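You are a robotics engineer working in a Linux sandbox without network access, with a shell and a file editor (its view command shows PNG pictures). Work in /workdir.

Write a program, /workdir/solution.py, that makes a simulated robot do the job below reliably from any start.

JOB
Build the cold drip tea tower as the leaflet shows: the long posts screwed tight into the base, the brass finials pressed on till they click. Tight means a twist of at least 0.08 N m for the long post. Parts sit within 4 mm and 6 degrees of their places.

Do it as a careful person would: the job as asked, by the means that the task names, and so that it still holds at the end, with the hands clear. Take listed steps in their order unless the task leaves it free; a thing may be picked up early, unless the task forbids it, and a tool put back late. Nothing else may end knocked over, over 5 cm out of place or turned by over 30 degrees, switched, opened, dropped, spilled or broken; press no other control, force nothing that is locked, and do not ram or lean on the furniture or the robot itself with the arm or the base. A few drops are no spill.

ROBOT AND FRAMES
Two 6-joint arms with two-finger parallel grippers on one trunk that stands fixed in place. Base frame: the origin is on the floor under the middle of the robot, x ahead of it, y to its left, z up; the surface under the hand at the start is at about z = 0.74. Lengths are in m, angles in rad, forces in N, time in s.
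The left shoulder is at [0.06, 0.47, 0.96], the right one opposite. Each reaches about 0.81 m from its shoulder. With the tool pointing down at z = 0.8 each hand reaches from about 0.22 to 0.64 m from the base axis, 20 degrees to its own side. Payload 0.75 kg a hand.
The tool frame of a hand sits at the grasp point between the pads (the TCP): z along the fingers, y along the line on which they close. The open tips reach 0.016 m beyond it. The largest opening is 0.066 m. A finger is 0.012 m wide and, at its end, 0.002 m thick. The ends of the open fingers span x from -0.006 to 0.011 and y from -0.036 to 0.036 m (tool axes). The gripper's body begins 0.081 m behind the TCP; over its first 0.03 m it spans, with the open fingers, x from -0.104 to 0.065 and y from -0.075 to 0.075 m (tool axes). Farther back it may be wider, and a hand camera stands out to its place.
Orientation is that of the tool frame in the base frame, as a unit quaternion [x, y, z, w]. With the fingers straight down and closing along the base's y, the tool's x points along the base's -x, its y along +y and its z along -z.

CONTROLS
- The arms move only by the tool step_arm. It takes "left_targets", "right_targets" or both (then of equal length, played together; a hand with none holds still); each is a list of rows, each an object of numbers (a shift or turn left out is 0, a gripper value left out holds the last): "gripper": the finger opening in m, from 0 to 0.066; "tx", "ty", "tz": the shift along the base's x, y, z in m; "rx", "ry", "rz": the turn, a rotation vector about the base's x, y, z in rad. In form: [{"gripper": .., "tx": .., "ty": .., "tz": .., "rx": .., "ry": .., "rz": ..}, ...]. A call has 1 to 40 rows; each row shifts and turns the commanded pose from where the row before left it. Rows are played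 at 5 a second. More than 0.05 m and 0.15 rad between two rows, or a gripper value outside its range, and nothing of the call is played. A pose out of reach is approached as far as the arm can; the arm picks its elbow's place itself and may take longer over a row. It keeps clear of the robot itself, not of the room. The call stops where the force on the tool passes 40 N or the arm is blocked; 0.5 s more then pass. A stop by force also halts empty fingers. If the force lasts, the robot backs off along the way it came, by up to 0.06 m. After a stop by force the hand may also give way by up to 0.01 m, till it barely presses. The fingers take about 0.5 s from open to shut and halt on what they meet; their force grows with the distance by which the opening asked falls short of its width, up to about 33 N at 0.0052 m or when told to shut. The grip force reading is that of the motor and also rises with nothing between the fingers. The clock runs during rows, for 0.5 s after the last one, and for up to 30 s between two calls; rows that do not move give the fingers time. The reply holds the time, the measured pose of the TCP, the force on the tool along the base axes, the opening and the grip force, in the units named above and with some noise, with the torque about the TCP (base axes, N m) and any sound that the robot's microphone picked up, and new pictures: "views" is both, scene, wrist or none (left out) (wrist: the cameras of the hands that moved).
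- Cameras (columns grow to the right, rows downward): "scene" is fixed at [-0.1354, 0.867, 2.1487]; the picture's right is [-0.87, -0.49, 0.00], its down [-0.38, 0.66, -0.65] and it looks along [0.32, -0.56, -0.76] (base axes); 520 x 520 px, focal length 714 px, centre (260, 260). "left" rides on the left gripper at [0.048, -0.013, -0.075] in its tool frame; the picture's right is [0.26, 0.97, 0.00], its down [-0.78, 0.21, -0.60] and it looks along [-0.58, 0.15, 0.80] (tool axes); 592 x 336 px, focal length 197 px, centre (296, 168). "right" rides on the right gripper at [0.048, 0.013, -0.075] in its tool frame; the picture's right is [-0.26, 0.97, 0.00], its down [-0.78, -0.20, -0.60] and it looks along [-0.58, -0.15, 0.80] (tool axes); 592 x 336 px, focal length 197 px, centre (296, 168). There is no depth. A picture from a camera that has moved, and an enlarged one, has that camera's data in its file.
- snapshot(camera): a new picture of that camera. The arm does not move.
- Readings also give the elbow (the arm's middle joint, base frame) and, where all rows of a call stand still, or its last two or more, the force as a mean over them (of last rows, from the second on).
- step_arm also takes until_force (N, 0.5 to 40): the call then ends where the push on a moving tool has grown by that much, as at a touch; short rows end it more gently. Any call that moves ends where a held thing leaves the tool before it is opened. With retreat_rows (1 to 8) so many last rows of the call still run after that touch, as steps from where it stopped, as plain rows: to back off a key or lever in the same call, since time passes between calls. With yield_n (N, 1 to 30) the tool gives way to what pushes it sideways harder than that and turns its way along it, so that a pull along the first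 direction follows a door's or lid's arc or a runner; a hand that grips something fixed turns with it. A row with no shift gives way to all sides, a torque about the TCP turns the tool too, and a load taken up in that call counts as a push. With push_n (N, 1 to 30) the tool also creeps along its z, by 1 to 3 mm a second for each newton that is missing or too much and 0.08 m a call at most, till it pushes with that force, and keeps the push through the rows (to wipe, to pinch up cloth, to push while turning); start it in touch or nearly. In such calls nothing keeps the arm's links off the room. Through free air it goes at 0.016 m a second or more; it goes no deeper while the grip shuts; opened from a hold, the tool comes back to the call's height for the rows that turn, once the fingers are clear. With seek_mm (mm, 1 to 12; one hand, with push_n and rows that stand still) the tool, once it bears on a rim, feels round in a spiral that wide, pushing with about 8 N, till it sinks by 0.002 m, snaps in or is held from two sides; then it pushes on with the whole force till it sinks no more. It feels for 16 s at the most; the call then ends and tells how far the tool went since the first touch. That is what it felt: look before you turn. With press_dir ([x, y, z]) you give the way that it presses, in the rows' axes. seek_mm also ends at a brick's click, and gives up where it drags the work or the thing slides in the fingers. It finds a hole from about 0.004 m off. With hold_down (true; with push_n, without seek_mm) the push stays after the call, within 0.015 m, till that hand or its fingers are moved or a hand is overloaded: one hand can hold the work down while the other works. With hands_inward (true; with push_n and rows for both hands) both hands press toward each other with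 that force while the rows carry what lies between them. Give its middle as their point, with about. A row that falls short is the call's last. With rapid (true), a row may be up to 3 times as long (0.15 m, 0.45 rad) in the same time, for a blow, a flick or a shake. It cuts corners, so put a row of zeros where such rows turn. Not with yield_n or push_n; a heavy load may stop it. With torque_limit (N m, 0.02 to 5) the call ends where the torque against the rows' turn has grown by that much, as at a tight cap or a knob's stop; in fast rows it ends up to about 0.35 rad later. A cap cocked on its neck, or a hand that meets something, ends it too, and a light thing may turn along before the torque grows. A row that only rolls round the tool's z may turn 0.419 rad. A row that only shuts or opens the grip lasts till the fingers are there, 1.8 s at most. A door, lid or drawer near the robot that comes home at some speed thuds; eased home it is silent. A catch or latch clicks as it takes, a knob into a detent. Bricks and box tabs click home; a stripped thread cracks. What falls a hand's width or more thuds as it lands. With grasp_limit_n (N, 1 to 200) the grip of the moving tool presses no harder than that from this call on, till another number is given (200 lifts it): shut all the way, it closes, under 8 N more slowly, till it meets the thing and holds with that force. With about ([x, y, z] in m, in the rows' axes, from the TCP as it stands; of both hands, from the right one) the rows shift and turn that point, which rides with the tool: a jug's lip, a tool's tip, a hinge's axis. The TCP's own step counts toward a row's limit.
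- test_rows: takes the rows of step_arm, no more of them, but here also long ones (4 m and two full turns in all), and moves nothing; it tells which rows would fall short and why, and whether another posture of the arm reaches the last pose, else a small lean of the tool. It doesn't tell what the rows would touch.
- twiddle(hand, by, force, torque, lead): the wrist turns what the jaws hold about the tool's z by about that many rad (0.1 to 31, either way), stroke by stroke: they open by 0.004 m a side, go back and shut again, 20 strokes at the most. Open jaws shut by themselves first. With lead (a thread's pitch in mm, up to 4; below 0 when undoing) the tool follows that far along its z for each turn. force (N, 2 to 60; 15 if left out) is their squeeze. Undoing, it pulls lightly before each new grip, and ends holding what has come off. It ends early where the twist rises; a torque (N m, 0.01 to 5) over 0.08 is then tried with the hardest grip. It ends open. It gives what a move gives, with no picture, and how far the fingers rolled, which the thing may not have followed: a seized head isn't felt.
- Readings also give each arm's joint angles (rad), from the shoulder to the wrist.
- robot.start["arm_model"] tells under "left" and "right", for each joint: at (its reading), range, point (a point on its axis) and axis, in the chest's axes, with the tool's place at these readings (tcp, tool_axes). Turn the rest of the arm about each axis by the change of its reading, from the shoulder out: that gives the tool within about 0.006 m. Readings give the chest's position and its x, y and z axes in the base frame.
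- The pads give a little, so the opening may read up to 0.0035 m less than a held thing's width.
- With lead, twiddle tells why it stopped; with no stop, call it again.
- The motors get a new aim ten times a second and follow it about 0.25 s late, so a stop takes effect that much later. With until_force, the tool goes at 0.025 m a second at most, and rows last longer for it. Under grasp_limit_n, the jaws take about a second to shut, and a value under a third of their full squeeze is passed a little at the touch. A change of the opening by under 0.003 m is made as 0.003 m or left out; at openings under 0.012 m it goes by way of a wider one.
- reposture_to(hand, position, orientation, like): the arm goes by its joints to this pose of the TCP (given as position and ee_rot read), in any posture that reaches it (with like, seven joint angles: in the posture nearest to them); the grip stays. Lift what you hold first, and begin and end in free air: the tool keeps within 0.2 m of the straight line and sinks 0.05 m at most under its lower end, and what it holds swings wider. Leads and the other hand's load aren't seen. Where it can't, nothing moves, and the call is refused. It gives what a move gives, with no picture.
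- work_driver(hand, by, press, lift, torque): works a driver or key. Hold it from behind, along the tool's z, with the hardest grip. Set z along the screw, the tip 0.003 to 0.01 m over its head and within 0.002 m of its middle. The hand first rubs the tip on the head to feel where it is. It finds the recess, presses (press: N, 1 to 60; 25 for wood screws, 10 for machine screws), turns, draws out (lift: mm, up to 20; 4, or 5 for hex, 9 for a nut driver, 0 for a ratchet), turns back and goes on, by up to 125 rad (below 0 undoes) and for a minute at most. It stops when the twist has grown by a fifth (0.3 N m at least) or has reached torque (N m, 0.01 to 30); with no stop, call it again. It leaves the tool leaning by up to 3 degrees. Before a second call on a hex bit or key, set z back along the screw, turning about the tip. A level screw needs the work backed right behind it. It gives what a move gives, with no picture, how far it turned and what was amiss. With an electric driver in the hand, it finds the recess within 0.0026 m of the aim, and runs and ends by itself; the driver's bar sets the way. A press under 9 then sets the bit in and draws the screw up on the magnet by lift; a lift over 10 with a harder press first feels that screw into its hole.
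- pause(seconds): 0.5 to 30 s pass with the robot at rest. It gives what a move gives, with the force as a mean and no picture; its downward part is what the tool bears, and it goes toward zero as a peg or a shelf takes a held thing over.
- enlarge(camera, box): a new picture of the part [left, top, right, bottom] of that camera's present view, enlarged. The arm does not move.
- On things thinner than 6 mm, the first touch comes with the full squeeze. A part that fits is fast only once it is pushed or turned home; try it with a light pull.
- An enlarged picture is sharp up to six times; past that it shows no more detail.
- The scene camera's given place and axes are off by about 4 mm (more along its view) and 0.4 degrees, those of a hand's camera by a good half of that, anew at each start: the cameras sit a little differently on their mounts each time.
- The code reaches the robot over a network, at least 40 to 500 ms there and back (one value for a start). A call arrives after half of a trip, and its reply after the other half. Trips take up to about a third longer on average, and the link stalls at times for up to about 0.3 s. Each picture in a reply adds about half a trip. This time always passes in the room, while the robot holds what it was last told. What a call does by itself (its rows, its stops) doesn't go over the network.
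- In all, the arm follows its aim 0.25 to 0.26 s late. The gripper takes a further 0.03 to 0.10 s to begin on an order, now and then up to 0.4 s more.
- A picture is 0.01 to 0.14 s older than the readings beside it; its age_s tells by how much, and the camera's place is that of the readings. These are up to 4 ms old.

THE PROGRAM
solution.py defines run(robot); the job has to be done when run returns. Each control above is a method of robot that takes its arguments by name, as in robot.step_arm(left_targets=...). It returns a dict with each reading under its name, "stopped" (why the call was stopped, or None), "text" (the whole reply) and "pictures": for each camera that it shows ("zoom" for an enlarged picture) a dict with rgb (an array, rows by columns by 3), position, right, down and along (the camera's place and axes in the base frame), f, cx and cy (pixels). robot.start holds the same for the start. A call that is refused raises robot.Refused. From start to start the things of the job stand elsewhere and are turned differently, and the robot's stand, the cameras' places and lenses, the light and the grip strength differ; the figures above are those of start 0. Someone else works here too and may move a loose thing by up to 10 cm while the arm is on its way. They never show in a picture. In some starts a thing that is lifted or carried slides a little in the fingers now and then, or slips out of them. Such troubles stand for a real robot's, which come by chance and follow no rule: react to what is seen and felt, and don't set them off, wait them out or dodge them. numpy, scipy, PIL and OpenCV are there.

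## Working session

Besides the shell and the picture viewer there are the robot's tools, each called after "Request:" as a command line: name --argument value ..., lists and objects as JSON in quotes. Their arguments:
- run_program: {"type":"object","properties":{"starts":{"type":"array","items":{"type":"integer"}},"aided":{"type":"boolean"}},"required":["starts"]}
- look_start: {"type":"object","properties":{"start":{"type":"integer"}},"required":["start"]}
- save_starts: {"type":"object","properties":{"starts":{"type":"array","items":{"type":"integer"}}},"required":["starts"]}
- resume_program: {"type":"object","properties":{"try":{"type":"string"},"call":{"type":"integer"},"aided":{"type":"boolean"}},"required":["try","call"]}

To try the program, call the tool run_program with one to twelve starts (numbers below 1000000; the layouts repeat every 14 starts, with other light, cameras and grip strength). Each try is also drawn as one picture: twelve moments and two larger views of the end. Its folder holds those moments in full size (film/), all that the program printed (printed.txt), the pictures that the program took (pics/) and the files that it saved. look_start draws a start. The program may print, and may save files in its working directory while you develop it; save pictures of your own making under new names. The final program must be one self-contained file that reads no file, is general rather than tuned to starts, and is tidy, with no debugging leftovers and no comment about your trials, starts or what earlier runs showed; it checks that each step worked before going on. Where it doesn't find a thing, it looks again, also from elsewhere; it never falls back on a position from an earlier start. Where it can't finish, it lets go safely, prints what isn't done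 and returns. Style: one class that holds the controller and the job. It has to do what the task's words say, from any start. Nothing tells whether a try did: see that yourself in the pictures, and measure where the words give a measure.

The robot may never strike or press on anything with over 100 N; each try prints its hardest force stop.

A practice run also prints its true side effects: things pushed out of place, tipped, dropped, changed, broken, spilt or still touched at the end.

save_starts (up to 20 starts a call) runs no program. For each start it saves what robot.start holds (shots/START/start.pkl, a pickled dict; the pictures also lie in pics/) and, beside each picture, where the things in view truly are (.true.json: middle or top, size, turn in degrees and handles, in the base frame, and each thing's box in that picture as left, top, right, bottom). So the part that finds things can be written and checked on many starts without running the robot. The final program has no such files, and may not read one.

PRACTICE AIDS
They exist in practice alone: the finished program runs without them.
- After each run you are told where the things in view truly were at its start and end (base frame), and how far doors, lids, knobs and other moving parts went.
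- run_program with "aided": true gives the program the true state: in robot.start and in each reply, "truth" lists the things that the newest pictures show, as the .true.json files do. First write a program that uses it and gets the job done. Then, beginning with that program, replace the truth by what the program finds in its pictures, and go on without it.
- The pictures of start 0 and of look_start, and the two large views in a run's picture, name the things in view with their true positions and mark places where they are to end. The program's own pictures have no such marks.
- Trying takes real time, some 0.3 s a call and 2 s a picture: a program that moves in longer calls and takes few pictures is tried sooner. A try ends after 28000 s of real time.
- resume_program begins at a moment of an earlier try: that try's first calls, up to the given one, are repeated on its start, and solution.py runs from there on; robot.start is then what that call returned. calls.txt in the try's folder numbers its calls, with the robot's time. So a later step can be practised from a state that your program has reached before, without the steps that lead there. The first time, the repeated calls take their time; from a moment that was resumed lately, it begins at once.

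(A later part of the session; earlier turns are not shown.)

```bash
cd /workdir; ls runs | tail -8; grep "^X" runs/035_start*/log.txt | cut -c1-260 | head -120; grep -i crack runs/035_start*/log.txt runs/035_start*/printed.txt | head
```

```text
033_start91
033_start92
033_start93
034_start89
035_start84
035_start85
035_start88
035_start90
runs/035_start84/log.txt:X start (107.0, -93.0, 0.838) tilt 0.24
runs/035_start84/log.txt:X axial 0 ff 0.0 0.6/0.9 3.6/0.2 6.7/0.5 8.1/0.1 8.5/0.6
runs/035_start84/log.txt:X axial 12 ff 9.8 0.2/5.4 0.6/8.5 2.3/8.5 3.9/8.7 5.8/8.4 7.4/8.5 8.7/8.8 9.0/8.9
runs/035_start84/log.txt:X axial 20 ff 18.2 0.1/6.2 0.2/9.3 0.2/10.3 0.5/12.4 2.2/12.0 3.5/12.6 7.2/12.6 8.6/11.9 8.7/12.5
runs/035_start84/log.txt:X turn 0 Tz 0.02 axis 0.02 roll 0.01 lag5 -3.2 F [ 4.1  2.8 -0.5] ff 0.1 | Tz 0.03 axis 0.03 roll 0.02  (107.0, -92.0, 0.838)
runs/035_start84/log.txt:X turn 12 Tz 0.10 axis 0.09 roll 0.09 lag5 -9.5 F [ 3.9  2.4 -1.2] ff 9.8 | Tz 0.13 axis 0.12 roll 0.12  (106.0, -93.0, 0.838)
runs/035_start84/log.txt:X turn 12 Tz 0.10 axis 0.10 roll 0.07 lag5 -7.7 F [1.7 0.5 0.7] ff 10.0 | Tz 0.07 axis 0.07 roll 0.04  (105.0, -94.0, 0.838)
runs/035_start84/log.txt:X turn 17 Tz 0.12 axis 0.11 roll 0.10 lag5 -6.7 F [3.  2.5 0.3] ff 14.9 | Tz -0.04 axis -0.05 roll -0. (98.0, -94.0, 0.838)
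runs/035_start84/log.txt:X turn 17 Tz 0.08 axis 0.07 roll 0.05 lag5 -4.5 F [ 2.6  2.8 -0.2] ff 14.8 | Tz 0.08 axis 0.07 roll 0.05  (98.0, -94.0, 0.838)
runs/035_start84/log.txt:X turn 22 Tz 0.10 axis 0.09 roll 0.07 lag5 -7.6 F [3.2 2.6 0.8] ff 18.2 | Tz 0.04 axis 0.03 roll 0.02  (98.0, -94.0, 0.838)
runs/035_start84/log.txt:X turn 22 Tz 0.12 axis 0.11 roll 0.10 lag5 -14.1 F [2.6 2.3 1.1] ff 18.3 | Tz 0.09 axis 0.08 roll 0.07  (99.0, -93.0, 0.838)
runs/035_start84/log.txt:X turn 200 Tz 0.11 axis 0.10 roll 0.08 lag5 -9.5 F [2.3 2.3 0.2] ff 32.9 | Tz 0.05 axis 0.04 roll 0.01  (98.0, -94.0, 0.838)
runs/035_start84/log.txt:X turn 200 Tz 0.12 axis 0.11 roll 0.09 lag5 -5.0 F [2.6 2.3 0.7] ff 33.0 | Tz 0.14 axis 0.13 roll 0.11  (98.0, -93.0, 0.838)
runs/035_start84/log.txt:X turn 0 Tz 0.02 axis 0.01 roll 0.00 lag5 -4.4 F [4.5 2.6 0. ] ff 0.1 | Tz 0.05 axis 0.04 roll 0.04  (99.0, -93.0, 0.838)
runs/035_start84/log.txt:X turn 12 Tz 0.03 axis 0.02 roll 0.03 lag5 -3.4 F [ 2.8  1.5 -2.6] ff 9.8 | Tz -0.02 axis -0.03 roll -0. (98.0, -93.0, 0.838)
runs/035_start85/log.txt:X start (98.0, -90.0, 0.838) tilt 0.40
runs/035_start85/log.txt:X axial 0 ff 0.0 -1.1/-0.3 -1.6/1.0 -1.1/0.5 1.8/1.0 1.7/-0.5 6.3/1.2 6.2/0.4 8.7/1.1 9.1/1.2
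runs/035_start85/log.txt:X axial 12 ff 11.0 -0.1/-0.5 0.0/2.0 0.1/4.2 1.4/6.4 2.2/5.5 3.1/6.8 4.1/6.1 4.4/6.1 7.1/7.5 7.1/7.3
runs/035_start85/log.txt:X axial 20 ff 17.0 0.1/-0.3 0.3/6.1 0.3/7.7 0.8/7.5 1.8/9.4 2.4/9.5 3.3/10.3 3.7/10.3 5.4/9.2 5.4/9.4
runs/035_start85/log.txt:X turn 0 Tz 0.05 axis 0.05 roll 0.04 lag5 -8.8 F [-5.3  4.2 -1.1] ff 0.0 | Tz 0.05 axis 0.05 roll 0.02  (98.0, -90.0, 0.838)
runs/035_start85/log.txt:X turn 12 Tz -0.01 axis -0.00 roll -0.01 lag5 -2.1 F [-4.3  4.8  0.4] ff 9.4 | Tz -0.03 axis -0.02 roll -0. (98.0, -90.0, 0.838)
runs/035_start85/log.txt:X turn 12 Tz 0.07 axis 0.07 roll 0.06 lag5 -5.1 F [-2.8  2.1  0.5] ff 10.3 | Tz 0.02 axis 0.02 roll 0.02  (97.0, -90.0, 0.838)
runs/035_start85/log.txt:X turn 17 Tz 0.07 axis 0.08 roll 0.03 lag5 -3.2 F [-4.9  5.   1.3] ff 17.2 | Tz 0.03 axis 0.04 roll 0.00  (89.0, -90.0, 0.838)
runs/035_start85/log.txt:X turn 17 Tz 0.04 axis 0.05 roll 0.02 lag5 -1.7 F [-4.2  3.4  2.4] ff 15.9 | Tz 0.02 axis 0.03 roll 0.01  (89.0, -90.0, 0.838)
runs/035_start85/log.txt:X turn 22 Tz 0.08 axis 0.08 roll 0.07 lag5 -6.1 F [-3.5  2.8  1.1] ff 21.3 | Tz 0.01 axis 0.02 roll 0.03  (89.0, -90.0, 0.838)
runs/035_start85/log.txt:X turn 22 Tz 0.06 axis 0.07 roll 0.06 lag5 -8.3 F [-5.3  5.7  2.5] ff 20.6 | Tz 0.01 axis 0.02 roll -0.01 (89.0, -90.0, 0.838)
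runs/035_start85/log.txt:X turn 200 Tz 0.07 axis 0.07 roll 0.08 lag5 -4.1 F [-3.1  2.5  0.8] ff 28.8 | Tz 0.02 axis 0.02 roll 0.02  (89.0, -90.0, 0.838)
runs/035_start85/log.txt:X turn 200 Tz 0.10 axis 0.10 roll 0.13 lag5 -11.1 F [-1.6  1.4 -0.1] ff 29.0 | Tz 0.04 axis 0.04 roll 0.06  (89.0, -90.0, 0.838)
runs/035_start85/log.txt:X turn 0 Tz 0.05 axis 0.05 roll 0.04 lag5 -4.2 F [-4.6  3.6 -0.1] ff 0.1 | Tz 0.03 axis 0.03 roll 0.02  (89.0, -90.0, 0.838)
runs/035_start85/log.txt:X turn 12 Tz 0.04 axis 0.05 roll 0.03 lag5 0.0 F [-5.3  4.6  1.7] ff 12.0 | Tz -0.01 axis -0.00 roll -0. (89.0, -90.0, 0.838)
runs/035_start88/log.txt:X start (119.0, -92.0, 0.838) tilt 0.40
runs/035_start88/log.txt:X axial 0 ff 0.1 0.0/0.2 -0.1/0.5 3.9/-0.1 4.1/0.2 6.6/1.9 8.4/1.4 8.8/1.8
runs/035_start88/log.txt:X axial 12 ff 9.9 0.2/0.3 0.2/2.6 0.3/6.0 1.2/8.5 1.9/8.4 2.3/8.7 3.0/9.4 6.1/9.9 6.8/9.1 7.0/9.7
runs/035_start88/log.txt:X axial 20 ff 19.6 0.0/2.4 0.3/5.4 0.4/10.3 0.6/11.3 0.6/12.7 0.8/15.3 0.6/16.8 1.0/17.4 1.6/17.0 1.8/17.6
runs/035_start88/log.txt:X turn 0 Tz 0.04 axis 0.03 roll 0.03 lag5 -7.3 F [ 4.5  2.1 -0.7] ff 0.0 | Tz 0.06 axis 0.05 roll 0.04  (120.0, -92.0, 0.838)
runs/035_start88/log.txt:X turn 12 Tz 0.12 axis 0.12 roll 0.10 lag5 -11.2 F [4.4 2.5 0.3] ff 10.8 | Tz 0.09 axis 0.09 roll 0.06  (119.0, -92.0, 0.838)
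runs/035_start88/log.txt:X turn 12 Tz 0.14 axis 0.14 roll 0.12 lag5 -9.2 F [4.5 3.5 0.8] ff 10.6 | Tz 0.08 axis 0.08 roll 0.07  (119.0, -92.0, 0.838)
runs/035_start88/log.txt:X turn 17 Tz 0.14 axis 0.14 roll 0.10 lag5 -20.9 F [ 4.9  2.9 -0.4] ff 16.2 | Tz 0.09 axis 0.09 roll 0.07  (112.0, -92.0, 0.838)
runs/035_start88/log.txt:X turn 17 Tz 0.15 axis 0.15 roll 0.12 lag5 -8.0 F [ 3.5  3.1 -0.7] ff 16.4 | Tz 0.12 axis 0.12 roll 0.10  (111.0, -94.0, 0.838)
runs/035_start88/log.txt:X turn 22 Tz 0.18 axis 0.18 roll 0.14 lag5 -11.3 F [ 6.6  4.4 -0.7] ff 19.7 | Tz 0.16 axis 0.16 roll 0.12  (111.0, -94.0, 0.838)
runs/035_start88/log.txt:X turn 22 Tz 0.19 axis 0.19 roll 0.09 lag5 -5.6 F [4.4 2.9 1.5] ff 18.6 | Tz 0.15 axis 0.15 roll 0.08  (111.0, -94.0, 0.838)
runs/035_start88/log.txt:X turn 200 Tz 0.26 axis 0.26 roll 0.15 lag5 -4.0 F [5.1 2.5 0.5] ff 32.9 | Tz 0.17 axis 0.17 roll 0.10  (111.0, -94.0, 0.838)
runs/035_start88/log.txt:X turn 200 Tz 0.24 axis 0.24 roll 0.16 lag5 -19.7 F [5.5 3.3 1.1] ff 33.5 | Tz 0.19 axis 0.19 roll 0.13  (111.0, -94.0, 0.838)
runs/035_start88/log.txt:X turn 0 Tz 0.04 axis 0.04 roll 0.04 lag5 -1.1 F [ 2.9  1.7 -2.1] ff 0.0 | Tz 0.03 axis 0.03 roll 0.03  (111.0, -94.0, 0.838)
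runs/035_start88/log.txt:X turn 12 Tz 0.15 axis 0.15 roll 0.14 lag5 -9.6 F [4.1 2.2 1.6] ff 10.9 | Tz 0.09 axis 0.09 roll 0.08  (111.0, -94.0, 0.838)
runs/035_start90/log.txt:X start (99.0, -90.0, 0.838) tilt 0.40
runs/035_start90/log.txt:X axial 0 ff 0.0 -0.5/-0.4 -0.8/1.1 -1.0/0.5 1.8/-0.3 2.7/0.2 5.7/1.4 7.0/0.8 8.9/-0.2 9.2/0.3
runs/035_start90/log.txt:X axial 12 ff 9.6 0.0/4.5 0.6/5.7 1.5/5.0 2.5/6.0 2.9/6.6 3.3/7.1 6.0/7.0 7.1/6.8 9.5/6.6 9.9/4.5
runs/035_start90/log.txt:X axial 20 ff 18.2 0.1/4.9 0.2/7.4 0.4/8.7 0.8/9.9 1.3/9.5 2.4/9.7 2.7/9.5 4.6/10.5 4.9/10.3 4.9/10.4
runs/035_start90/log.txt:X turn 0 Tz 0.03 axis 0.04 roll 0.02 lag5 -3.8 F [-4.9  3.6 -0.3] ff 0.0 | Tz 0.02 axis 0.03 roll 0.02  (99.0, -90.0, 0.838)
runs/035_start90/log.txt:X turn 12 Tz -0.02 axis -0.02 roll -0.01 lag5 -7.9 F [-3.4  2.8  5.2] ff 10.5 | Tz 0.01 axis 0.01 roll 0.01  (99.0, -90.0, 0.838)
runs/035_start90/log.txt:X turn 12 Tz 0.06 axis 0.06 roll 0.05 lag5 -3.9 F [-4.1  4.1 -0.3] ff 9.9 | Tz -0.01 axis -0.01 roll -0. (98.0, -90.0, 0.838)
runs/035_start90/log.txt:X turn 17 Tz 0.05 axis 0.05 roll 0.03 lag5 -8.1 F [-5.2  5.6  2.4] ff 16.1 | Tz 0.03 axis 0.03 roll 0.03  (89.0, -90.0, 0.838)
runs/035_start90/log.txt:X turn 17 Tz 0.05 axis 0.05 roll 0.04 lag5 -7.5 F [-4.3  4.1  5.3] ff 15.9 | Tz 0.03 axis 0.03 roll 0.02  (88.0, -90.0, 0.838)
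runs/035_start90/log.txt:X turn 22 Tz 0.05 axis 0.05 roll 0.03 lag5 -5.9 F [-4.8  3.8  0.2] ff 20.1 | Tz 0.02 axis 0.02 roll 0.02  (88.0, -90.0, 0.838)
runs/035_start90/log.txt:X turn 22 Tz 0.05 axis 0.05 roll 0.05 lag5 -4.5 F [-3.9  3.3  0.7] ff 20.1 | Tz 0.02 axis 0.02 roll 0.03  (88.0, -90.0, 0.838)
runs/035_start90/log.txt:X turn 200 Tz 0.16 axis 0.16 roll 0.17 lag5 -7.3 F [-3.7  2.1 -0.7] ff 33.1 | Tz 0.04 axis 0.04 roll 0.03  (88.0, -90.0, 0.838)
runs/035_start90/log.txt:X turn 200 Tz 0.17 axis 0.17 roll 0.17 lag5 -12.6 F [-2.9  2.9  0.4] ff 32.6 | Tz 0.03 axis 0.03 roll 0.04  (88.0, -90.0, 0.838)
runs/035_start90/log.txt:X turn 0 Tz 0.07 axis 0.07 roll 0.05 lag5 -3.0 F [-4.1  3.8  0.1] ff 0.1 | Tz 0.02 axis 0.02 roll 0.02  (88.0, -90.0, 0.838)
runs/035_start90/log.txt:X turn 12 Tz 0.01 axis 0.01 roll 0.02 lag5 -8.3 F [-3.5  2.3 -0.8] ff 11.0 | Tz 0.05 axis 0.05 roll 0.06  (88.0, -90.0, 0.838)
```

```bash
cd /workdir/dev; ls; wc -l p*.py dbg.py; cat e19.py; cat mkp.sh; cat e15.py
```

```text
a1.py
a10.py
a11.py
a12.py
a13.py
a14.py
a15.py
a16.py
a18.py
a2.py
a3.py
a4.py
a5.py
a6.py
a7.py
a8.py
a9.py
dbg.py
dv.py
e1.py
e10.py
e11.py
e12.py
e13.py
e14.py
e15.py
e16.py
e17.py
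e18.py
e19.py
e2.py
e3.py
e4.py
e5.py
e6.py
e7.py
e8.py
e9.py
ed.py
kin.py
last.sh
lib0.py
log.txt
memmon.sh
mk.sh
mkp.sh
mon.sh
mont.py
offline.py
old
p0_math.py
p1_shapes.py
p2_vision.py
p3_ctl.py
p4_plan.py
p5_grasp.py
p6_carry.py
p7_job.py
p8_survey.py
pnp.py
rect.py
replay.py
repro.py
t_a.py
t_cal.py
t_close.py
t_crop.py
t_fall.py
t_fall2.py
t_find.py
t_fitg.py
t_gap.py
t_globe.py
t_grasp.py
t_kin.py
t_kin2.py
t_looks.py
t_one.py
t_park.py
t_prof.py
t_r1.py
t_r10.py
t_r11.py
t_r2.py
t_r3.py
t_r4.py
t_r5.py
t_r6.py
t_r7.py
t_r8.py
t_r9.py
t_reg.py
t_shape.py
t_shape2.py
t_why.py
t_why9.py
tab.py
truths.pkl
vdata.py
   287 p0_math.py
   146 p1_shapes.py
   342 p2_vision.py
   192 p3_ctl.py
   162 p4_plan.py
   154 p5_grasp.py
   387 p6_carry.py
   128 p7_job.py
   293 p8_survey.py
    61 pnp.py
   134 dbg.py
  2286 total
class X(Dev):
    def yaws(s,way):
        out=[]
        for cam in (s.other(way.arm).name,way.arm.name,'scene'):
            T=s.call('snapshot',camera=cam).get('truth',[])
            p=[t for t in T if t['name']=='long post' and norm(np.array(t['centre'])[:2]-place(way.part.frame)[:2])<.02]; b=[t for t in T if t['name']=='tower base']
            if p and b: return p[0]['yaw'],b[0]['yaw'],p[0]['centre'][2]
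    def rd(s,arm,way):
        T=np.array(s.now[arm.name+'_torque']); r=(place(arm.frame)-place(way.part.frame)); 
        return 'Tz %.2f axis %.2f roll %.2f lag5 %.1f F %s ff %.1f'%(T[2],T[2]+np.cross(r,arm.force)[2],-T@arm.frame[:3,2],(arm.joints-arm.command)[5]*1e3,arm.force,s.now[arm.name+'_finger_force'])
    def stroke(s,way,dip):
        if s.steps[0].turned<27: return super().stroke(way,dip)
        arm=way.arm; sweep=min(way.sweep,.9); op=HANDLING['long post'].opening
        L('X start',s.yaws(way),'tilt %.2f'%np.arccos(-arm.frame[2,2]))
        def back(a):
            q=inverse(arm,s.swept(way,a,way.sweep)); s.follow(arm,q,opening=op,wait=2); s.resync(arm,q[-1])
        for F in (0,12,20):
            s.settle(arm,place(s.swept(way,way.sweep,way.sweep)[0])+.008*UP,.0015,tries=1)
            if F: s.grip(arm,0,grasp_limit_n=F)
            z=arm.frame[2,3]; out=[]
            for k in range(9):
                C=forward(arm,arm.command)[0]; s.send(arm,solve(arm,shifted(C,-.003*UP)[None])); out.append('%.1f/%.1f'%((z-arm.frame[2,3])*1e3,arm.force[2]))
                if z-arm.frame[2,3]>.008: break
            s.call('pause',seconds=1); out.append('%.1f/%.1f'%((z-arm.frame[2,3])*1e3,arm.force[2]))
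            L('X axial',F,'ff',s.now[arm.name+'_finger_force'],*out)
            s.resync(arm,arm.joints); back(way.sweep)
        for F in (0,12,12,17,17,22,22,200,200,0,12):
            path=s.swept(way,way.sweep,way.sweep-sweep); s.settle(arm,place(path[0]),.0015,tries=1)
            if F: s.grip(arm,0,grasp_limit_n=F)
            path=shifted(path,(place(arm.frame)[2]-place(path[0])[2])*UP)
            s.follow(arm,inverse(arm,np.vstack([path[:1],path]))[:-1],learn=False); a=s.rd(arm,way)
            s.call('pause',seconds=.5); L('X turn',F,a,'|',s.rd(arm,way)[:28],s.yaws(way))
            back(way.sweep-sweep)
        raise RuntimeError('done')
def run(robot): go(X(robot))
#!/bin/bash
cd /workdir/dev; cat p0_math.py p1_shapes.py p2_vision.py p3_ctl.py $(ls p[4-8]_*.py 2>/dev/null) dbg.py "$@" > ../solution.py; python3 -c "import ast;ast.parse(open('../solution.py').read())"
def run(robot): go(Dev(robot))
```

```bash
cd /workdir/dev; cat p6_carry.py p7_job.py
```

```text
    # ------------------------------------------------------------ taking

    def locate(self, views, part, reach):
        """Finds a resting part anew within reach of where it was. Tells whether it is there."""
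        before, step, others = part.frame, reach / 8, self.around(part)
        tilt = .03 if lean(before) > .05 else .003

        def attempt(rise):
            frames = shifted(before, lattice(step, reach, reach, 0) + rise * UP)
            part.frame = frames[support_at(views, part, frames, step, others).argmax()]
            fit(views, [part], [slide([part], pose(landmark(part)), .003, .05, .0015, tilt)], others, slack=1.5 * step)
            return part.match - 20 * abs(rise)

        best_of([part], attempt, (0, -.003, .003, -.006, .006), enough=.75)
        self.trace(self.right, part, twist_between(before, part.frame))
        if trust(part) < .35:
            part.frame = before
            return False
        return True

    def close_up(self, camera, part):
        size = part.drawing
        return self.shoot(camera, middle(part), max(size.height / 2, size.radius) + .02)

    def seize(self, grasp):
        """Comes at the part along the fingers, looking at it twice, and grips it."""
        arm, part, how = grasp.arm, grasp.part, HANDLING[grasp.part.kind]
        self.travel(arm, inverse(arm, backed(part.frame @ grasp.tool, APPROACH)))
        self.grip(arm, how.opening)
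        for reach, back in ((.012, .028), (.004, .013)):
            if not self.locate([self.close_up(self.camera_of(arm), part)], part, reach) and back > .02:
                part.lost = not part.seated
                raise Setback(f"the {part.kind} is not where it was")
            goal = backed(part.frame @ grasp.tool, back)
            if back > .02:
                self.glide(arm, goal)
            self.settle(arm, place(goal), .002)
        self.settle(arm, place(part.frame @ grasp.tool), .001, tries=3)
        self.trace(arm, part, twist_between(arm.frame, part.frame @ grasp.tool))
        self.grip(arm, 0, grasp_limit_n=how.squeeze)
        if abs(arm.width - how.width) > .007:
            part.lost = not part.seated
            raise Setback(f"the {part.kind} is not between the fingers")
        arm.held, arm.hold, arm.grasp = part, np.linalg.inv(arm.frame) @ part.frame, grasp

    def take(self, grasp):
        arm, part = grasp.arm, grasp.part
        self.seize(grasp)
        self.fixtures += [new_part(kind, shifted(frame, self.surface(place(part.frame)))) for kind, frame in part.bearers]
        part.bearers = []
        self.nudge(arm, place(arm.frame), LIFT * UP, step=.007)

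    def let_go(self, arm):
        """Opens the fingers and draws them back along themselves."""
        part, arm.held = arm.held, None
        self.grip(arm, HANDLING[part.kind].opening)
        self.nudge(arm, place(arm.frame), -APPROACH * arm.frame[:3, 2], step=.008)

    # ------------------------------------------------------------ putting

    def tower(self):
        return [part for part in self.parts if part.seated]

    def seat_of(self, step, above=0.0):
        """The frame where the step's part belongs, as the tower now stands."""
        base = self.base.frame
        frame = pose(place(base) * [1, 1, 0] + (self.board[2] + step.height + above) * UP, about(2, yaw(base)))
        frame = shifted(frame, frame[:3, :3] @ step.offset)
        below = [earlier.part for earlier in self.steps if earlier.height < step.height and earlier.part]
        pins = np.array([top(part) for part in below if part.kind.endswith("post")][-3:])
        rings = [earlier.part for earlier in self.steps if earlier.kind in ("shelf", "globe") and earlier.part and earlier is not step]
        if step.kind in ("short post", "finial") and len(pins) == 3:
            frame[:2, 3] = pins[norm(pins - place(frame)).argmin(), :2]
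        elif step.kind == "shelf" and len(pins) == 3:
            centre = pins[:, :2].mean(0)
            spokes = (pins[:, :2] - centre) @ [1, 1j] * np.exp(-1j * yaw(base))
            frame = pose(np.r_[centre, frame[2, 3]], about(2, yaw(base) + np.angle((spokes ** 3).sum()) / 3))
        elif step.kind in ("glass", "globe", "lid") and rings:
            frame[:2, 3] = top(rings[-1])[:2]
        return frame

    def observe(self, cameras, centre, half, motions, part, pivot=None):
        """Measures the part and the tower against each other in new pictures of these cameras.

        With a pivot, the frame of a grip, it also searches if the part has slid or swung there.
        """
        views = [self.shoot(camera, centre, half + .02 * (k == 0)) for k, camera in enumerate(cameras)]
        near = [other for other in self.tower() if other is not part and gap_to(other, centre[None], 0.0)[0] < half + .06]
        motions = motions + [wobble(camera, .0015, .005) for camera in cameras[1:]]
        motions += [wobble(other, .00015, .0015) for other in near if other.kind not in ("base", "long post")]
        things, expected = [*cameras, part, *self.tower()], [camera.frame for camera in cameras]

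        def attempt(parts, slack):
            fit(views, parts, motions + [slide(self.tower(), self.base.frame, .001, .01, 0, 0)], self.parts, slack)
            return (sum(each.seen * each.match for each in parts) + 22) / (sum(each.seen for each in parts) + 20)

        def align(strayed):
            for view in strayed:
                swivel([view], [part] + near, .045, .0075)
            return attempt(near, .004)

        def measure(guess):
            part.frame, handicap = guess
            attempt([part] + near, .003)
            if part.kind == "shelf" and self.find_holes(views, part, .35):
                attempt([part] + near, .003)
            return trust(part) - handicap

        start = remember(things)
        self.tower_shows = best_of(things, align, ([], views[1:]), enough=.77) > .6
        if not self.tower_shows:
            recall(start)
            self.retrace(views, near, .024)
            self.tower_shows = align([]) > .6
        if not self.tower_shows:
            recall(start)
            near = []
        slips = [] if pivot is None else self.slips(views, part, pivot)
        best_of(things, measure, zip([part.frame] + slips, (0, .03, .06)))
        if trust(part) > .5 and self.tower_shows:
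            for camera, frame in zip(cameras, expected):
                self.realign(camera.arm, apply(camera.frame @ np.linalg.inv(frame), centre[None])[0] - centre)
        return views

    def realign(self, arm, shift):
        """Takes most of a camera's measured shift into its arm's error model, where older such shifts fade."""
        change = .8 * (arm.bias + shift) - arm.bias
        arm.bias, arm.errors[6:9] = arm.bias + change, arm.errors[6:9] + change
        arm.frame = true_frame(arm, arm.joints)

    def retrace(self, views, parts, reach):
        """Searches within reach where the tower, to which these parts belong, has slid to."""
        for step, half in ((.004, reach), (.0015, .0045)):
            trials = lattice(step, half, half, .65 * half)
            moves = pose(place(self.base.frame) + trials * [1, 1, 0], about(2, trials[:, 2] / .066)) @ pose(-place(self.base.frame))
            support = sum(support_at(views, part, moves @ part.frame, step, self.parts) * (part.seen + 1) ** .5 for part in parts)
            for part in self.tower():
                part.frame = moves[(support - .12 * norm(trials) / reach).argmax()] @ part.frame

    def slips(self, views, part, pivot):
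        """The frames to which the part seems to have slid or swung in that grip, or at which it has lodged above its seat."""
        along, across = part.frame[:3, 2], pivot[:3, 1]
        trials = lattice(.002, .018, .008, .012)
        shifts = np.outer(trials[:, 0], along) + np.outer(trials[:, 1], np.cross(along, across))
        ways = [(trials, pose(place(pivot) + shifts, turn(np.outer(trials[:, 2] / .05, across))) @ shifted(part.frame, -place(pivot)))]
        if part.seated:
            shifts = lattice(.002, .012, .012, .012) + .012 * UP
            ways.append((shifts, shifted(part.frame, shifts)))
        found = []
        for trials, frames in ways:
            best = (support_at(views, part, frames, .002, self.around(part)) - 2 * norm(trials)).argmax()
            if norm(trials[best]) > .001:
                found.append(frames[best])
        return found

    def find_holes(self, views, part, half):
        """Turns a disc about its axis, by up to that much, to where its holes show. Tells whether that is elsewhere."""
        angles = np.linspace(-half, half, 43)
        frames = part.frame @ pose(np.zeros(3), about(2, angles))
        best = (support_at(views, part, frames, .002, self.around(part)) - .01 * np.abs(angles)).argmax()
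        if abs(angles[best]) > .03:
            part.frame = frames[best]
        return abs(angles[best]) > .03

    def observe_held(self, arm, centre, half, watcher):
        """Measures where the held part is, against the tower and in the hand."""
        part, tool, cameras = arm.held, arm.frame, [self.camera_of(hand) for hand in (arm, watcher) if hand]
        own, lens = cameras[0], np.linalg.inv(tool) @ cameras[0].frame
        motions = [motion([own, part], tool, *[.0012] * 3, *[.003] * 3), wobble(own, .0001, .0005), motion([part], tool, *IN_HAND)]
        self.observe(cameras, centre, half, motions, part, tool)
        arm.hold = lens @ np.linalg.inv(own.frame) @ part.frame

    def miss(self, part, seat):
        """The twist that takes the part to the seat; only a shelf's turn about its axis matters."""
        twist = np.r_[place(seat) - place(part.frame), np.cross(part.frame[:3, 2], seat[:3, 2])]
        if part.kind == "shelf":
            twist[5] = wrap(3 * (yaw(seat) - yaw(part.frame))) / 3
        return twist

    def steer(self, arm, twist):
        """Moves the held part by this twist. The big joints jerk when they reverse, so on a short way down
        the wrist alone corrects sideways, as long as that leaves the part nearly square."""
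        part = arm.frame @ arm.hold
        slopes = jacobian(arm, arm.joints + misreading(arm, arm.joints), place(part) - arm.errors[6:9])
        modes = np.c_[np.linalg.solve(slopes, np.eye(6)[2]), np.eye(6)[:, 3:]]
        weights = np.array([1, 1, 1, .015, .015, .06 if arm.held.kind == "shelf" else .01])
        move = modes @ np.linalg.lstsq(weights[:, None] * (slopes @ modes), weights * twist, rcond=None)[0]
        rest = twist - slopes @ move
        if -.015 < twist[2] < 0 and norm(rest[:2]) < .0005 and askew(arm.held, rest) < SQUARE:
            self.follow(arm, np.linspace(arm.joints, arm.joints + move, 3)[1:])
        else:
            self.glide(arm, nudged(part, twist) @ np.linalg.inv(arm.hold), step=.007)

    def push(self, arm, force, frame=None):
        """Bears straight down with that force, by leading each soft joint as far as it will give."""
        q = arm.joints if frame is None else inverse(arm, frame)
        give = -force * jacobian(arm, q, place(arm.held.frame if arm.held else arm.frame))[2] / STIFFNESS
        self.send(arm, np.linspace(arm.command, q - arm.sag + give + arm.play * np.tanh(give / arm.play), 4)[1:])

    def bring(self, grasp, step):
        """Carries the part over its seat and posts the other hand to watch. Returns the watcher, if there is one."""
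        arm, how, other = grasp.arm, HANDLING[step.kind], self.other(grasp.arm)
        seat = self.seat_of(step)
        tool = seat @ grasp.spin @ np.linalg.inv(arm.hold)
        if norm((place(tool) - place(arm.frame))[:2]) < .02:
            self.glide(arm, shifted(tool, how.rise * UP))
        else:
            self.travel(arm, inverse(arm, shifted(tool, how.rise * UP)))
        poses = [shifted(tool, step.entry * UP), tool, backed(tool, APPROACH)]
        mouth = place(seat) + (step.entry + .004) * UP
        if step.kind == "shelf":
            points = mouth + HOLES @ seat[:3, :3].T - .01 * UP
        else:
            points = mouth + np.outer([0, .5, .9], UP) * min(arm.held.drawing.height, .13 if step.kind in GLASSWARE else .05)
        across = np.arctan2(tool[1, 1], tool[0, 1])
        lip = {"flask": points[-1], "globe": points[-1], "lid": points[0]}.get(step.kind)
        return other if self.look_from(other, points, .22, .4, across, inverse(arm, np.array(poses)), lip=lip) else None

    def focus(self, step, above):
        """The centre and half size of what to look at when the part is that high above its seat."""
        size = DRAWINGS[step.kind]
        half = max(size.radius + .01, min(size.height * .7, .06 if size.opaque else .09), .03)
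        return place(self.seat_of(step, above + min(size.height / 2, half - .02))), half

    def aim(self, arm, step, watcher):
        """Lowers the held part look by look till it hovers squarely just over its seat. Returns its miss of the mouth."""
        part, unseen = arm.held, 0
        for looks in range(14):
            above = place(part.frame)[2] - place(self.seat_of(step))[2]
            centre, half = self.focus(step, above)
            self.observe_held(arm, centre, half + .015 * (looks == 0), watcher)
            miss = self.miss(part, self.seat_of(step, step.entry))
            self.trace(arm, part, miss)
            if trust(part) < .35 or not self.tower_shows:
                unseen += 1
                if unseen == 3:
                    break
                continue
            gap, leeway = -miss[2], 1 + looks / 10
            if gap < .007 and norm(miss[:2]) < .001 * leeway and askew(part, miss) < SQUARE * leeway:
                return miss
            miss[2] += .018 if gap > .025 else max(gap - .006, .0045) if gap > .007 else .002 if gap > .004 else .013
            self.steer(arm, miss)
        raise Setback(f"the {part.kind} can't be aimed at its place")

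    def sink(self, arm, step, miss):
        """Lowers the aimed part into its seat. Returns how far it stays above it."""
        floor = place(arm.frame @ arm.hold)[2] + miss[2] - step.entry

        def left():
            self.trace(arm, arm.held, np.array([place(arm.held.frame)[2] - floor]))
            return place(arm.held.frame)[2] - floor

        self.steer(arm, miss - min(step.entry + .002, .006) * np.eye(6)[2])
        if left() > step.entry - .0025:
            self.push(arm, 3)
        if left() < step.entry - .002:
            if left() > .001:
                self.nudge(arm, place(arm.held.frame), -(left() + .002) * UP, step=.003, learn=False)
            for force in (3, 7):
                if left() > .0015 and step.kind != "finial":
                    self.push(arm, force)
        return left()

    def put(self, arm, step):
        """Sets the held part into its seat. Returns the hand that watched, if one did."""
        if arm.mishaps:
            self.respin(arm.grasp, step)
        watcher = self.bring(arm.grasp, step)
        for _ in range(4):
            left = self.sink(arm, step, self.aim(arm, step, watcher))
            if left < (step.entry - .002 if step.kind == "finial" else .002):
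                return watcher
            self.nudge(arm, place(arm.frame), (step.entry + .014 - left) * UP)
        raise Setback(f"the {step.kind} does not go in")

    def sits(self, step, hands):
        """Measures with these hands' cameras where the released part has come to rest. Tells whether that is its seat."""
        part, cameras = step.part, [self.camera_of(hand) for hand in hands]
        part.frame = self.seat_of(step)
        motions = [wobble(cameras[0], .0012, .003), motion([part], pose(middle(part)), .001, .001, .002, .02, .02, .02)]
        self.observe(cameras, *self.focus(step, 0), motions, part, hands[0].frame)
        miss = self.miss(part, self.seat_of(step))
        self.trace(hands[0], part, miss)
        aside, above = .005 if step.offset.any() or step.kind == "lid" else .003, step.entry if step.kind == "finial" else .003
        return trust(part) > .3 and norm(miss[:2]) < aside and abs(miss[2]) < above and norm(miss[3:5]) < .08

    def confirm(self, step, hands=()):
        """Makes sure that the part sits, looking from elsewhere in case of doubt. If it does not, the step begins anew."""
        part = step.part
        if hands and self.sits(step, hands):
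            return True
        points = place(self.seat_of(step)) + np.outer([.1, .5, 1], UP) * min(part.drawing.height, .13)
        hands = [arm for arm in self.arms if self.look_from(arm, points, .2, .8, None, [self.other(arm).joints])]
        if hands and self.sits(step, hands):
            return True
        step.part, step.done, step.turned, part.seated, part.lost = None, False, 0, False, trust(part) < .3
        return False

    def set_down(self, arm, goal):
        """Sets the held part down at that frame."""
        part = arm.held
        self.travel(arm, inverse(arm, shifted(goal, LIFT * UP) @ np.linalg.inv(arm.hold)))
        self.observe_held(arm, middle(part), part.drawing.height / 2 + .02, None)
        self.steer(arm, self.miss(part, shifted(goal, .012 * UP)))
        self.nudge(arm, place(part.frame), (place(goal)[2] - place(part.frame)[2] - .002) * UP, step=.003, learn=False)
        self.let_go(arm)
        part.frame = pose(np.r_[place(part.frame)[:2], place(goal)[2]], goal[:3, :3])

    # ------------------------------------------------------------ pressing and screwing

    def press(self, arm):
        """Pushes the held finial straight down, harder and harder, till it clicks. Tells whether it did."""
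        start, drift, clicks = arm.frame, np.zeros(3), self.clicks
        for force in (6, 11, 16, 20, 24):
            drift += .7 * (place(arm.frame) - place(start)) * [1, 1, 0]
            self.push(arm, force, shifted(start, (place(arm.frame) - place(start)) * UP - drift))
            self.trace(arm, arm.held, np.r_[force / 1e3, twist_between(start, arm.frame)])
            if self.clicks > clicks:
                break
        self.push(arm, 0, shifted(start, (place(arm.frame) - place(start)) * UP))
        return self.clicks > clicks

    def hold_base(self, arm, tool):
        """Bears on the base with shut fingers, so that it can't slide."""
        self.travel(arm, inverse(arm, backed(tool, APPROACH)))
        self.glide(arm, shifted(tool, .01 * UP), opening=0, grasp_limit_n=12)
        self.nudge(arm, place(arm.frame), place(tool) - place(arm.frame) - .002 * UP, learn=False)
        self.push(arm, 14)

    def release_base(self, arm):
        self.push(arm, 0)
        self.glide(arm, shifted(backed(arm.frame, APPROACH), .005 * UP))
        self.grip(arm, HANDLING["long post"].opening)

    def thread_left(self, arm, step):
        """Measures where the post stands and how far it has still to go in."""
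        part, cameras = step.part, [self.camera_of(hand) for hand in (arm, self.other(arm))]
        motions = [motion(cameras[:1], pose(place(cameras[0].frame)), .0002, .0002, .002, .001, .001, .001),
                   motion([part], part.frame, .0001, .0001, .001, .003, .003, 0)]
        self.observe(cameras, place(part.frame) + .02 * UP, .05, motions, part)
        if trust(part) < .35:
            raise Setback("the post is not to be seen")
        return place(part.frame)[2] - place(self.base.frame)[2] - step.height + THREAD.length

    def swept(self, way, start, end):
        """The tool frames of a turn about the post between two angles."""
        angles = np.linspace(start, end, int(abs(end - start) / .135) + 2)
        return pose(place(way.part.frame), about(2, angles)) @ way.tool

    def stroke(self, way, dip):
        """Turns the post clockwise, aiming that far down, with a grip so light that it slips before the thread can suffer."""
        arm, path = way.arm, self.swept(way, way.sweep, 0)
        self.settle(arm, place(path[0]), .0015, tries=1)
        self.grip(arm, 0, grasp_limit_n=12)
        if abs(arm.width - HANDLING["long post"].width) > .007:
            raise Setback("the post is not between the fingers")
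        path = shifted(path, (place(arm.frame)[2] - place(path[0])[2] - dip) * UP)
        self.follow(arm, inverse(arm, np.vstack([path[:1], path])), learn=False)

    def screw(self, step):
        """Turns the standing post in, stroke by stroke, till it is down and sinks no more though it is turned on."""
        part, opening = step.part, HANDLING[step.kind].opening
        way = self.choose_turning(part)
        arm, at, lefts = way.arm, way.entry, []
        self.hold_base(self.other(arm), way.bearing)
        self.travel(arm, inverse(arm, backed(self.swept(way, at, at)[0], APPROACH)), may_displace=False)
        self.thread_left(arm, step)
        self.glide(arm, self.swept(way, at, at)[0], opening=opening)
        span = int(np.ceil(4 / way.sweep))
        while not step.done and len(lefts) * way.sweep < 2 * THREAD.angle:
            path = inverse(arm, self.swept(way, at, way.sweep))
            self.follow(arm, path, opening=opening, wait=2)
            self.resync(arm, path[-1])
            lefts.append(self.thread_left(arm, step))
            self.trace(arm, part, np.r_[step.turned / 1e3, lefts[-1], twist_between(self.home, self.base.frame)[[0, 1, 5]]])
            self.stroke(way, .007 if step.turned < THREAD.caught else .001)
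            at, step.turned = 0, step.turned + way.sweep
            stalled = len(lefts) > span and lefts[-1 - span] - lefts[-1] < .0005
            step.done = stalled and lefts[-1] < .003 and step.turned > THREAD.angle + 4
        self.follow(arm, inverse(arm, self.swept(way, at, way.entry)), opening=opening, wait=2)
        self.nudge(arm, place(arm.frame), -APPROACH * arm.frame[:3, 2], step=.008)
        self.release_base(self.other(arm))
        if not step.done:
            raise Setback("the post does not screw in")
        part.frame = shifted(self.seat_of(step), -THREAD.length * UP)

    # ------------------------------------------------------------ the job

    def loose(self):
        return [part for part in self.parts if not part.seated and not part.lost]

    def plan(self, step):
        """The next grasp: one that saves a part from being shut in, or else one that serves the step."""
        for part in self.loose():
            if part.kind not in (step.kind, "long post", "shelf") and norm(place(part.frame) - part.safe_at) > .01:
                grasp = self.choose_rescue(part)
                if grasp:
                    return grasp
                part.safe_at = place(part.frame)
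        alike = [other for other in self.steps if other.height == step.height and other.part is None]
        grasps = [[self.choose_grasp(part, other) for part in self.loose() if part.kind == step.kind] for other in alike]
        if not grasps[0]:
            raise Impasse(f"no {step.kind} is to be found")
        costs = np.minimum([[grasp.cost for grasp in row] for row in grasps], [[1000]] + [[100]] * (len(alike) - 1))
        rows, columns = linear_sum_assignment(costs)
        grasp = grasps[0][columns[0] if rows[0] == 0 else costs[0].argmin()]
        if not np.isfinite(grasp.cost):
            grasp.part.lost = True
            raise Impasse(f"no way is found to bring the {step.kind} to its place")
        return grasp

    def fit_part(self, arm, step):
        """Puts the held part in its place, lets go of it and checks that it stays there."""
        part = arm.held
        watcher = self.put(arm, step)
        step.part, part.seated = part, True
        step.done = self.press(arm) if step.kind == "finial" else step.kind != "long post"
        self.let_go(arm)
        if not self.confirm(step, [hand for hand in (arm, watcher) if hand]):
            raise Setback(f"the {step.kind} does not sit in its place")

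    def press_again(self, step):
        site = self.site(step.part, step.part.frame, 0)
        grasp = self.leg(step.part, site, site)
        if not np.isfinite(grasp.cost):
            raise Setback("no way is found to press the finial")
        self.seize(grasp)
        step.done = self.press(grasp.arm)
        self.let_go(grasp.arm)
        if self.confirm(step, [grasp.arm]):
            step.done |= self.miss(step.part, self.seat_of(step))[2] > -.001

    def advance(self, step):
        """Does the next thing that the step needs."""
        arm = next((arm for arm in self.arms if arm.held), None)
        if step.part is not None:
            (self.screw if step.kind == "long post" else self.press_again)(step)
        elif arm is None:
            self.check_scene(step.kind)
            self.take(self.plan(step))
        elif arm.grasp.final:
            self.fit_part(arm, step)
        else:
            self.set_down(arm, arm.grasp.goal @ arm.grasp.spin)

    def note_slip(self, arm, step):
        """Counts a part that has left the fingers as lost or, if that was over its seat, as put there."""
        part, arm.held = arm.held, None
        if part.kind == step.kind and step.part is None and norm((place(part.frame) - place(self.seat_of(step)))[:2]) < .03:
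            step.part, part.seated, step.done = part, True, step.kind not in ("long post", "finial")
        part.lost = not part.seated

    def recover(self, step):
        """Brings both hands into free air after a setback, and notes what has slipped out of them or left its seat."""
        for arm in self.arms:
            arm.mishaps.append(arm.joints)
            if arm.held and arm.width < HANDLING[arm.held.kind].width - .008:
                self.note_slip(arm, step)
            with suppress(*TROUBLES):
                self.resync(arm, arm.joints)
                if arm.held and arm.held.seated:
                    self.let_go(arm)
                elif arm.held:
                    self.nudge(arm, place(arm.frame), .03 * UP, step=.007)
                elif self.clearance(arm, arm.joints[None])[0] < .02:
                    self.grip(arm, min(arm.width + .016, OPEN))
                    self.nudge(arm, place(arm.frame), -APPROACH * arm.frame[:3, 2], step=.008)
        with suppress(*TROUBLES):
            if not self.tower_shows:
                self.find_tower()
            if step.part is not None and step.turned < 2 * THREAD.caught:
                self.confirm(step)

    def carry_out(self, step):
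        """Works at the step till it is done, or till setbacks or detours have become too many."""
        setbacks = 0
        for arm in self.arms:
            arm.mishaps = []
        for _ in range(40):
            try:
                self.advance(step)
            except TROUBLES as trouble:
                print(f"Setback: {trouble}.")
                setbacks += 3 if isinstance(trouble, Impasse) else 1
                self.recover(step)
            if step.done or setbacks > 8:
                break
        return step.done

    def withdraw(self):
        """Sets down what a hand still holds and takes both hands away from the work."""
        for arm in self.arms:
            with suppress(*TROUBLES):
                if arm.held:
                    self.put_aside(arm)
                self.park(arm)

    def put_aside(self, arm):
        """Sets the held part down where it was taken from."""
        self.set_down(arm, arm.grasp.origin)

    def build(self):
        try:
            self.prepare()
        except TROUBLES as trouble:
            print(f"The tower is not begun: {trouble}.")
            return
        for step in self.steps:
            if not self.carry_out(step):
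                break
        self.withdraw()
        missing = [step.kind for step in self.steps if not step.done]
        print(f"Not done: {', '.join(missing)}." if missing else "The tower is built.")
```

```bash
cd /workdir; cat runs/035_start85/printed.txt | tail -20; ls runs/035_start85; grep -v "^X" runs/035_start85/log.txt | tail -40 | cut -c1-220
```

```text
~~~~^^^^^^^^^^^^^^^^^^^^^^^^^^^^^^^^^^^^^^^^^^^^^^^^^^^^
  File "solution.py", line 2259, in stroke
    raise RuntimeError('done')
RuntimeError: done

calls.pkl
calls.txt
ck_407.pkl
ck_63.pkl
d0108_001_rightaimlongpost.png
d0108_002_leftaimlongpost.png
d0113_003_rightconflongpost.png
d0113_004_leftconflongpost.png
film
film.png
log.txt
pics
printed.txt
solution.py
      stroke 1.22 off 1.8 y -1.0 tilt 0.40 w 18.1 ff 10.7 Tz 0.06 F [-4.   2.8  0.3] holder [ 1.2 -1.3 23.3]
   246 t594 long post 105 1.00 [20.8  2.1 -1.9 -0.1  2.9] F [ 1.6 -1.8 -0.6] w35.0
      stroke 1.22 off 3.5 y -1.1 tilt 0.41 w 17.7 ff 11.3 Tz 0.06 F [-4.8  3.9  2.8] holder [ 1.   1.6 18.4]
   253 t608 long post 106 1.00 [22.   2.  -2.2  0.1  2.6] F [ 0.9 -2.3 -0.1] w34.8
      stroke 1.22 off 4.1 y -1.3 tilt 0.39 w 17.7 ff 10.1 Tz 0.04 F [-5.   5.3  0.1] holder [ 0.3 -0.3 24. ]
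   260 t622 long post 107 1.00 [23.2  1.9 -1.9 -0.3  3.3] F [ 0.8 -1.7  0.3] w34.8
      stroke 1.22 off 3.1 y -1.3 tilt 0.40 w 17.7 ff 10.1 Tz 0.04 F [-5.2  4.2  1.8] holder [ 0.9  0.9 19. ]
   267 t635 long post 107 1.00 [24.4  1.7 -2.2 -0.2  3.6] F [ 0.5 -0.9 -1. ] w34.8
      stroke 1.22 off 2.9 y -1.4 tilt 0.40 w 17.9 ff 10.7 Tz 0.0 F [-5.2  4.6  2.1] holder [ 0.6  1.  18.7]
   274 t649 long post 107 1.00 [25.7  1.4 -2.2  0.   2.4] F [-0.8  0.3  0.1] w35.0
      stroke 1.22 off 2.7 y -1.3 tilt 0.40 w 17.9 ff 10.0 Tz 0.04 F [-4.4  3.3 -0.4] holder [ 1.3  0.  23.4]
   281 t662 long post 106 1.00 [26.9  1.4 -1.8 -0.1  2.3] F [-1.8  1.5 -1. ] w34.8
      stroke 1.22 off 2.6 y -0.9 tilt 0.40 w 17.9 ff 10.7 Tz 0.06 F [-4.2  3.1 -0.1] holder [-0.2 -1.2 23.9]
   288 t677 long post 106 1.00 [28.1  1.4 -2.1 -0.   2. ] F [ 0.3 -1.   0.1] w34.8
Traceback (most recent call last):
  File "solution.py", line 2222, in go
    try: b.build()
         ~~~~~~~^^
  File "solution.py", line 1794, in build
    if not self.carry_out(step):
           ~~~~~~~~~~~~~~^^^^^^
  File "solution.py", line 2210, in carry_out
    ok=super().carry_out(step)
  File "solution.py", line 1766, in carry_out
    self.advance(step)
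    ~~~~~~~~~~~~^^^^^^
  File "solution.py", line 2183, in advance
    try: super().advance(step)
         ~~~~~~~~~~~~~~~^^^^^^
  File "solution.py", line 1722, in advance
    (self.screw if step.kind == "long post" else self.press_again)(step)
    ~~~~~~~~~~~~~~~~~~~~~~~~~~~~~~~~~~~~~~~~~~~~~~~~~~~~~~~~~~~~~~^^^^^^
  File "solution.py", line 1661, in screw
    self.stroke(way, .007 if step.turned < THREAD.caught else .001)
    ~~~~~~~~~~~^^^^^^^^^^^^^^^^^^^^^^^^^^^^^^^^^^^^^^^^^^^^^^^^^^^^
  File "solution.py", line 2259, in stroke
    raise RuntimeError('done')
RuntimeError: done

CKPT 407 fail t 874.9
```

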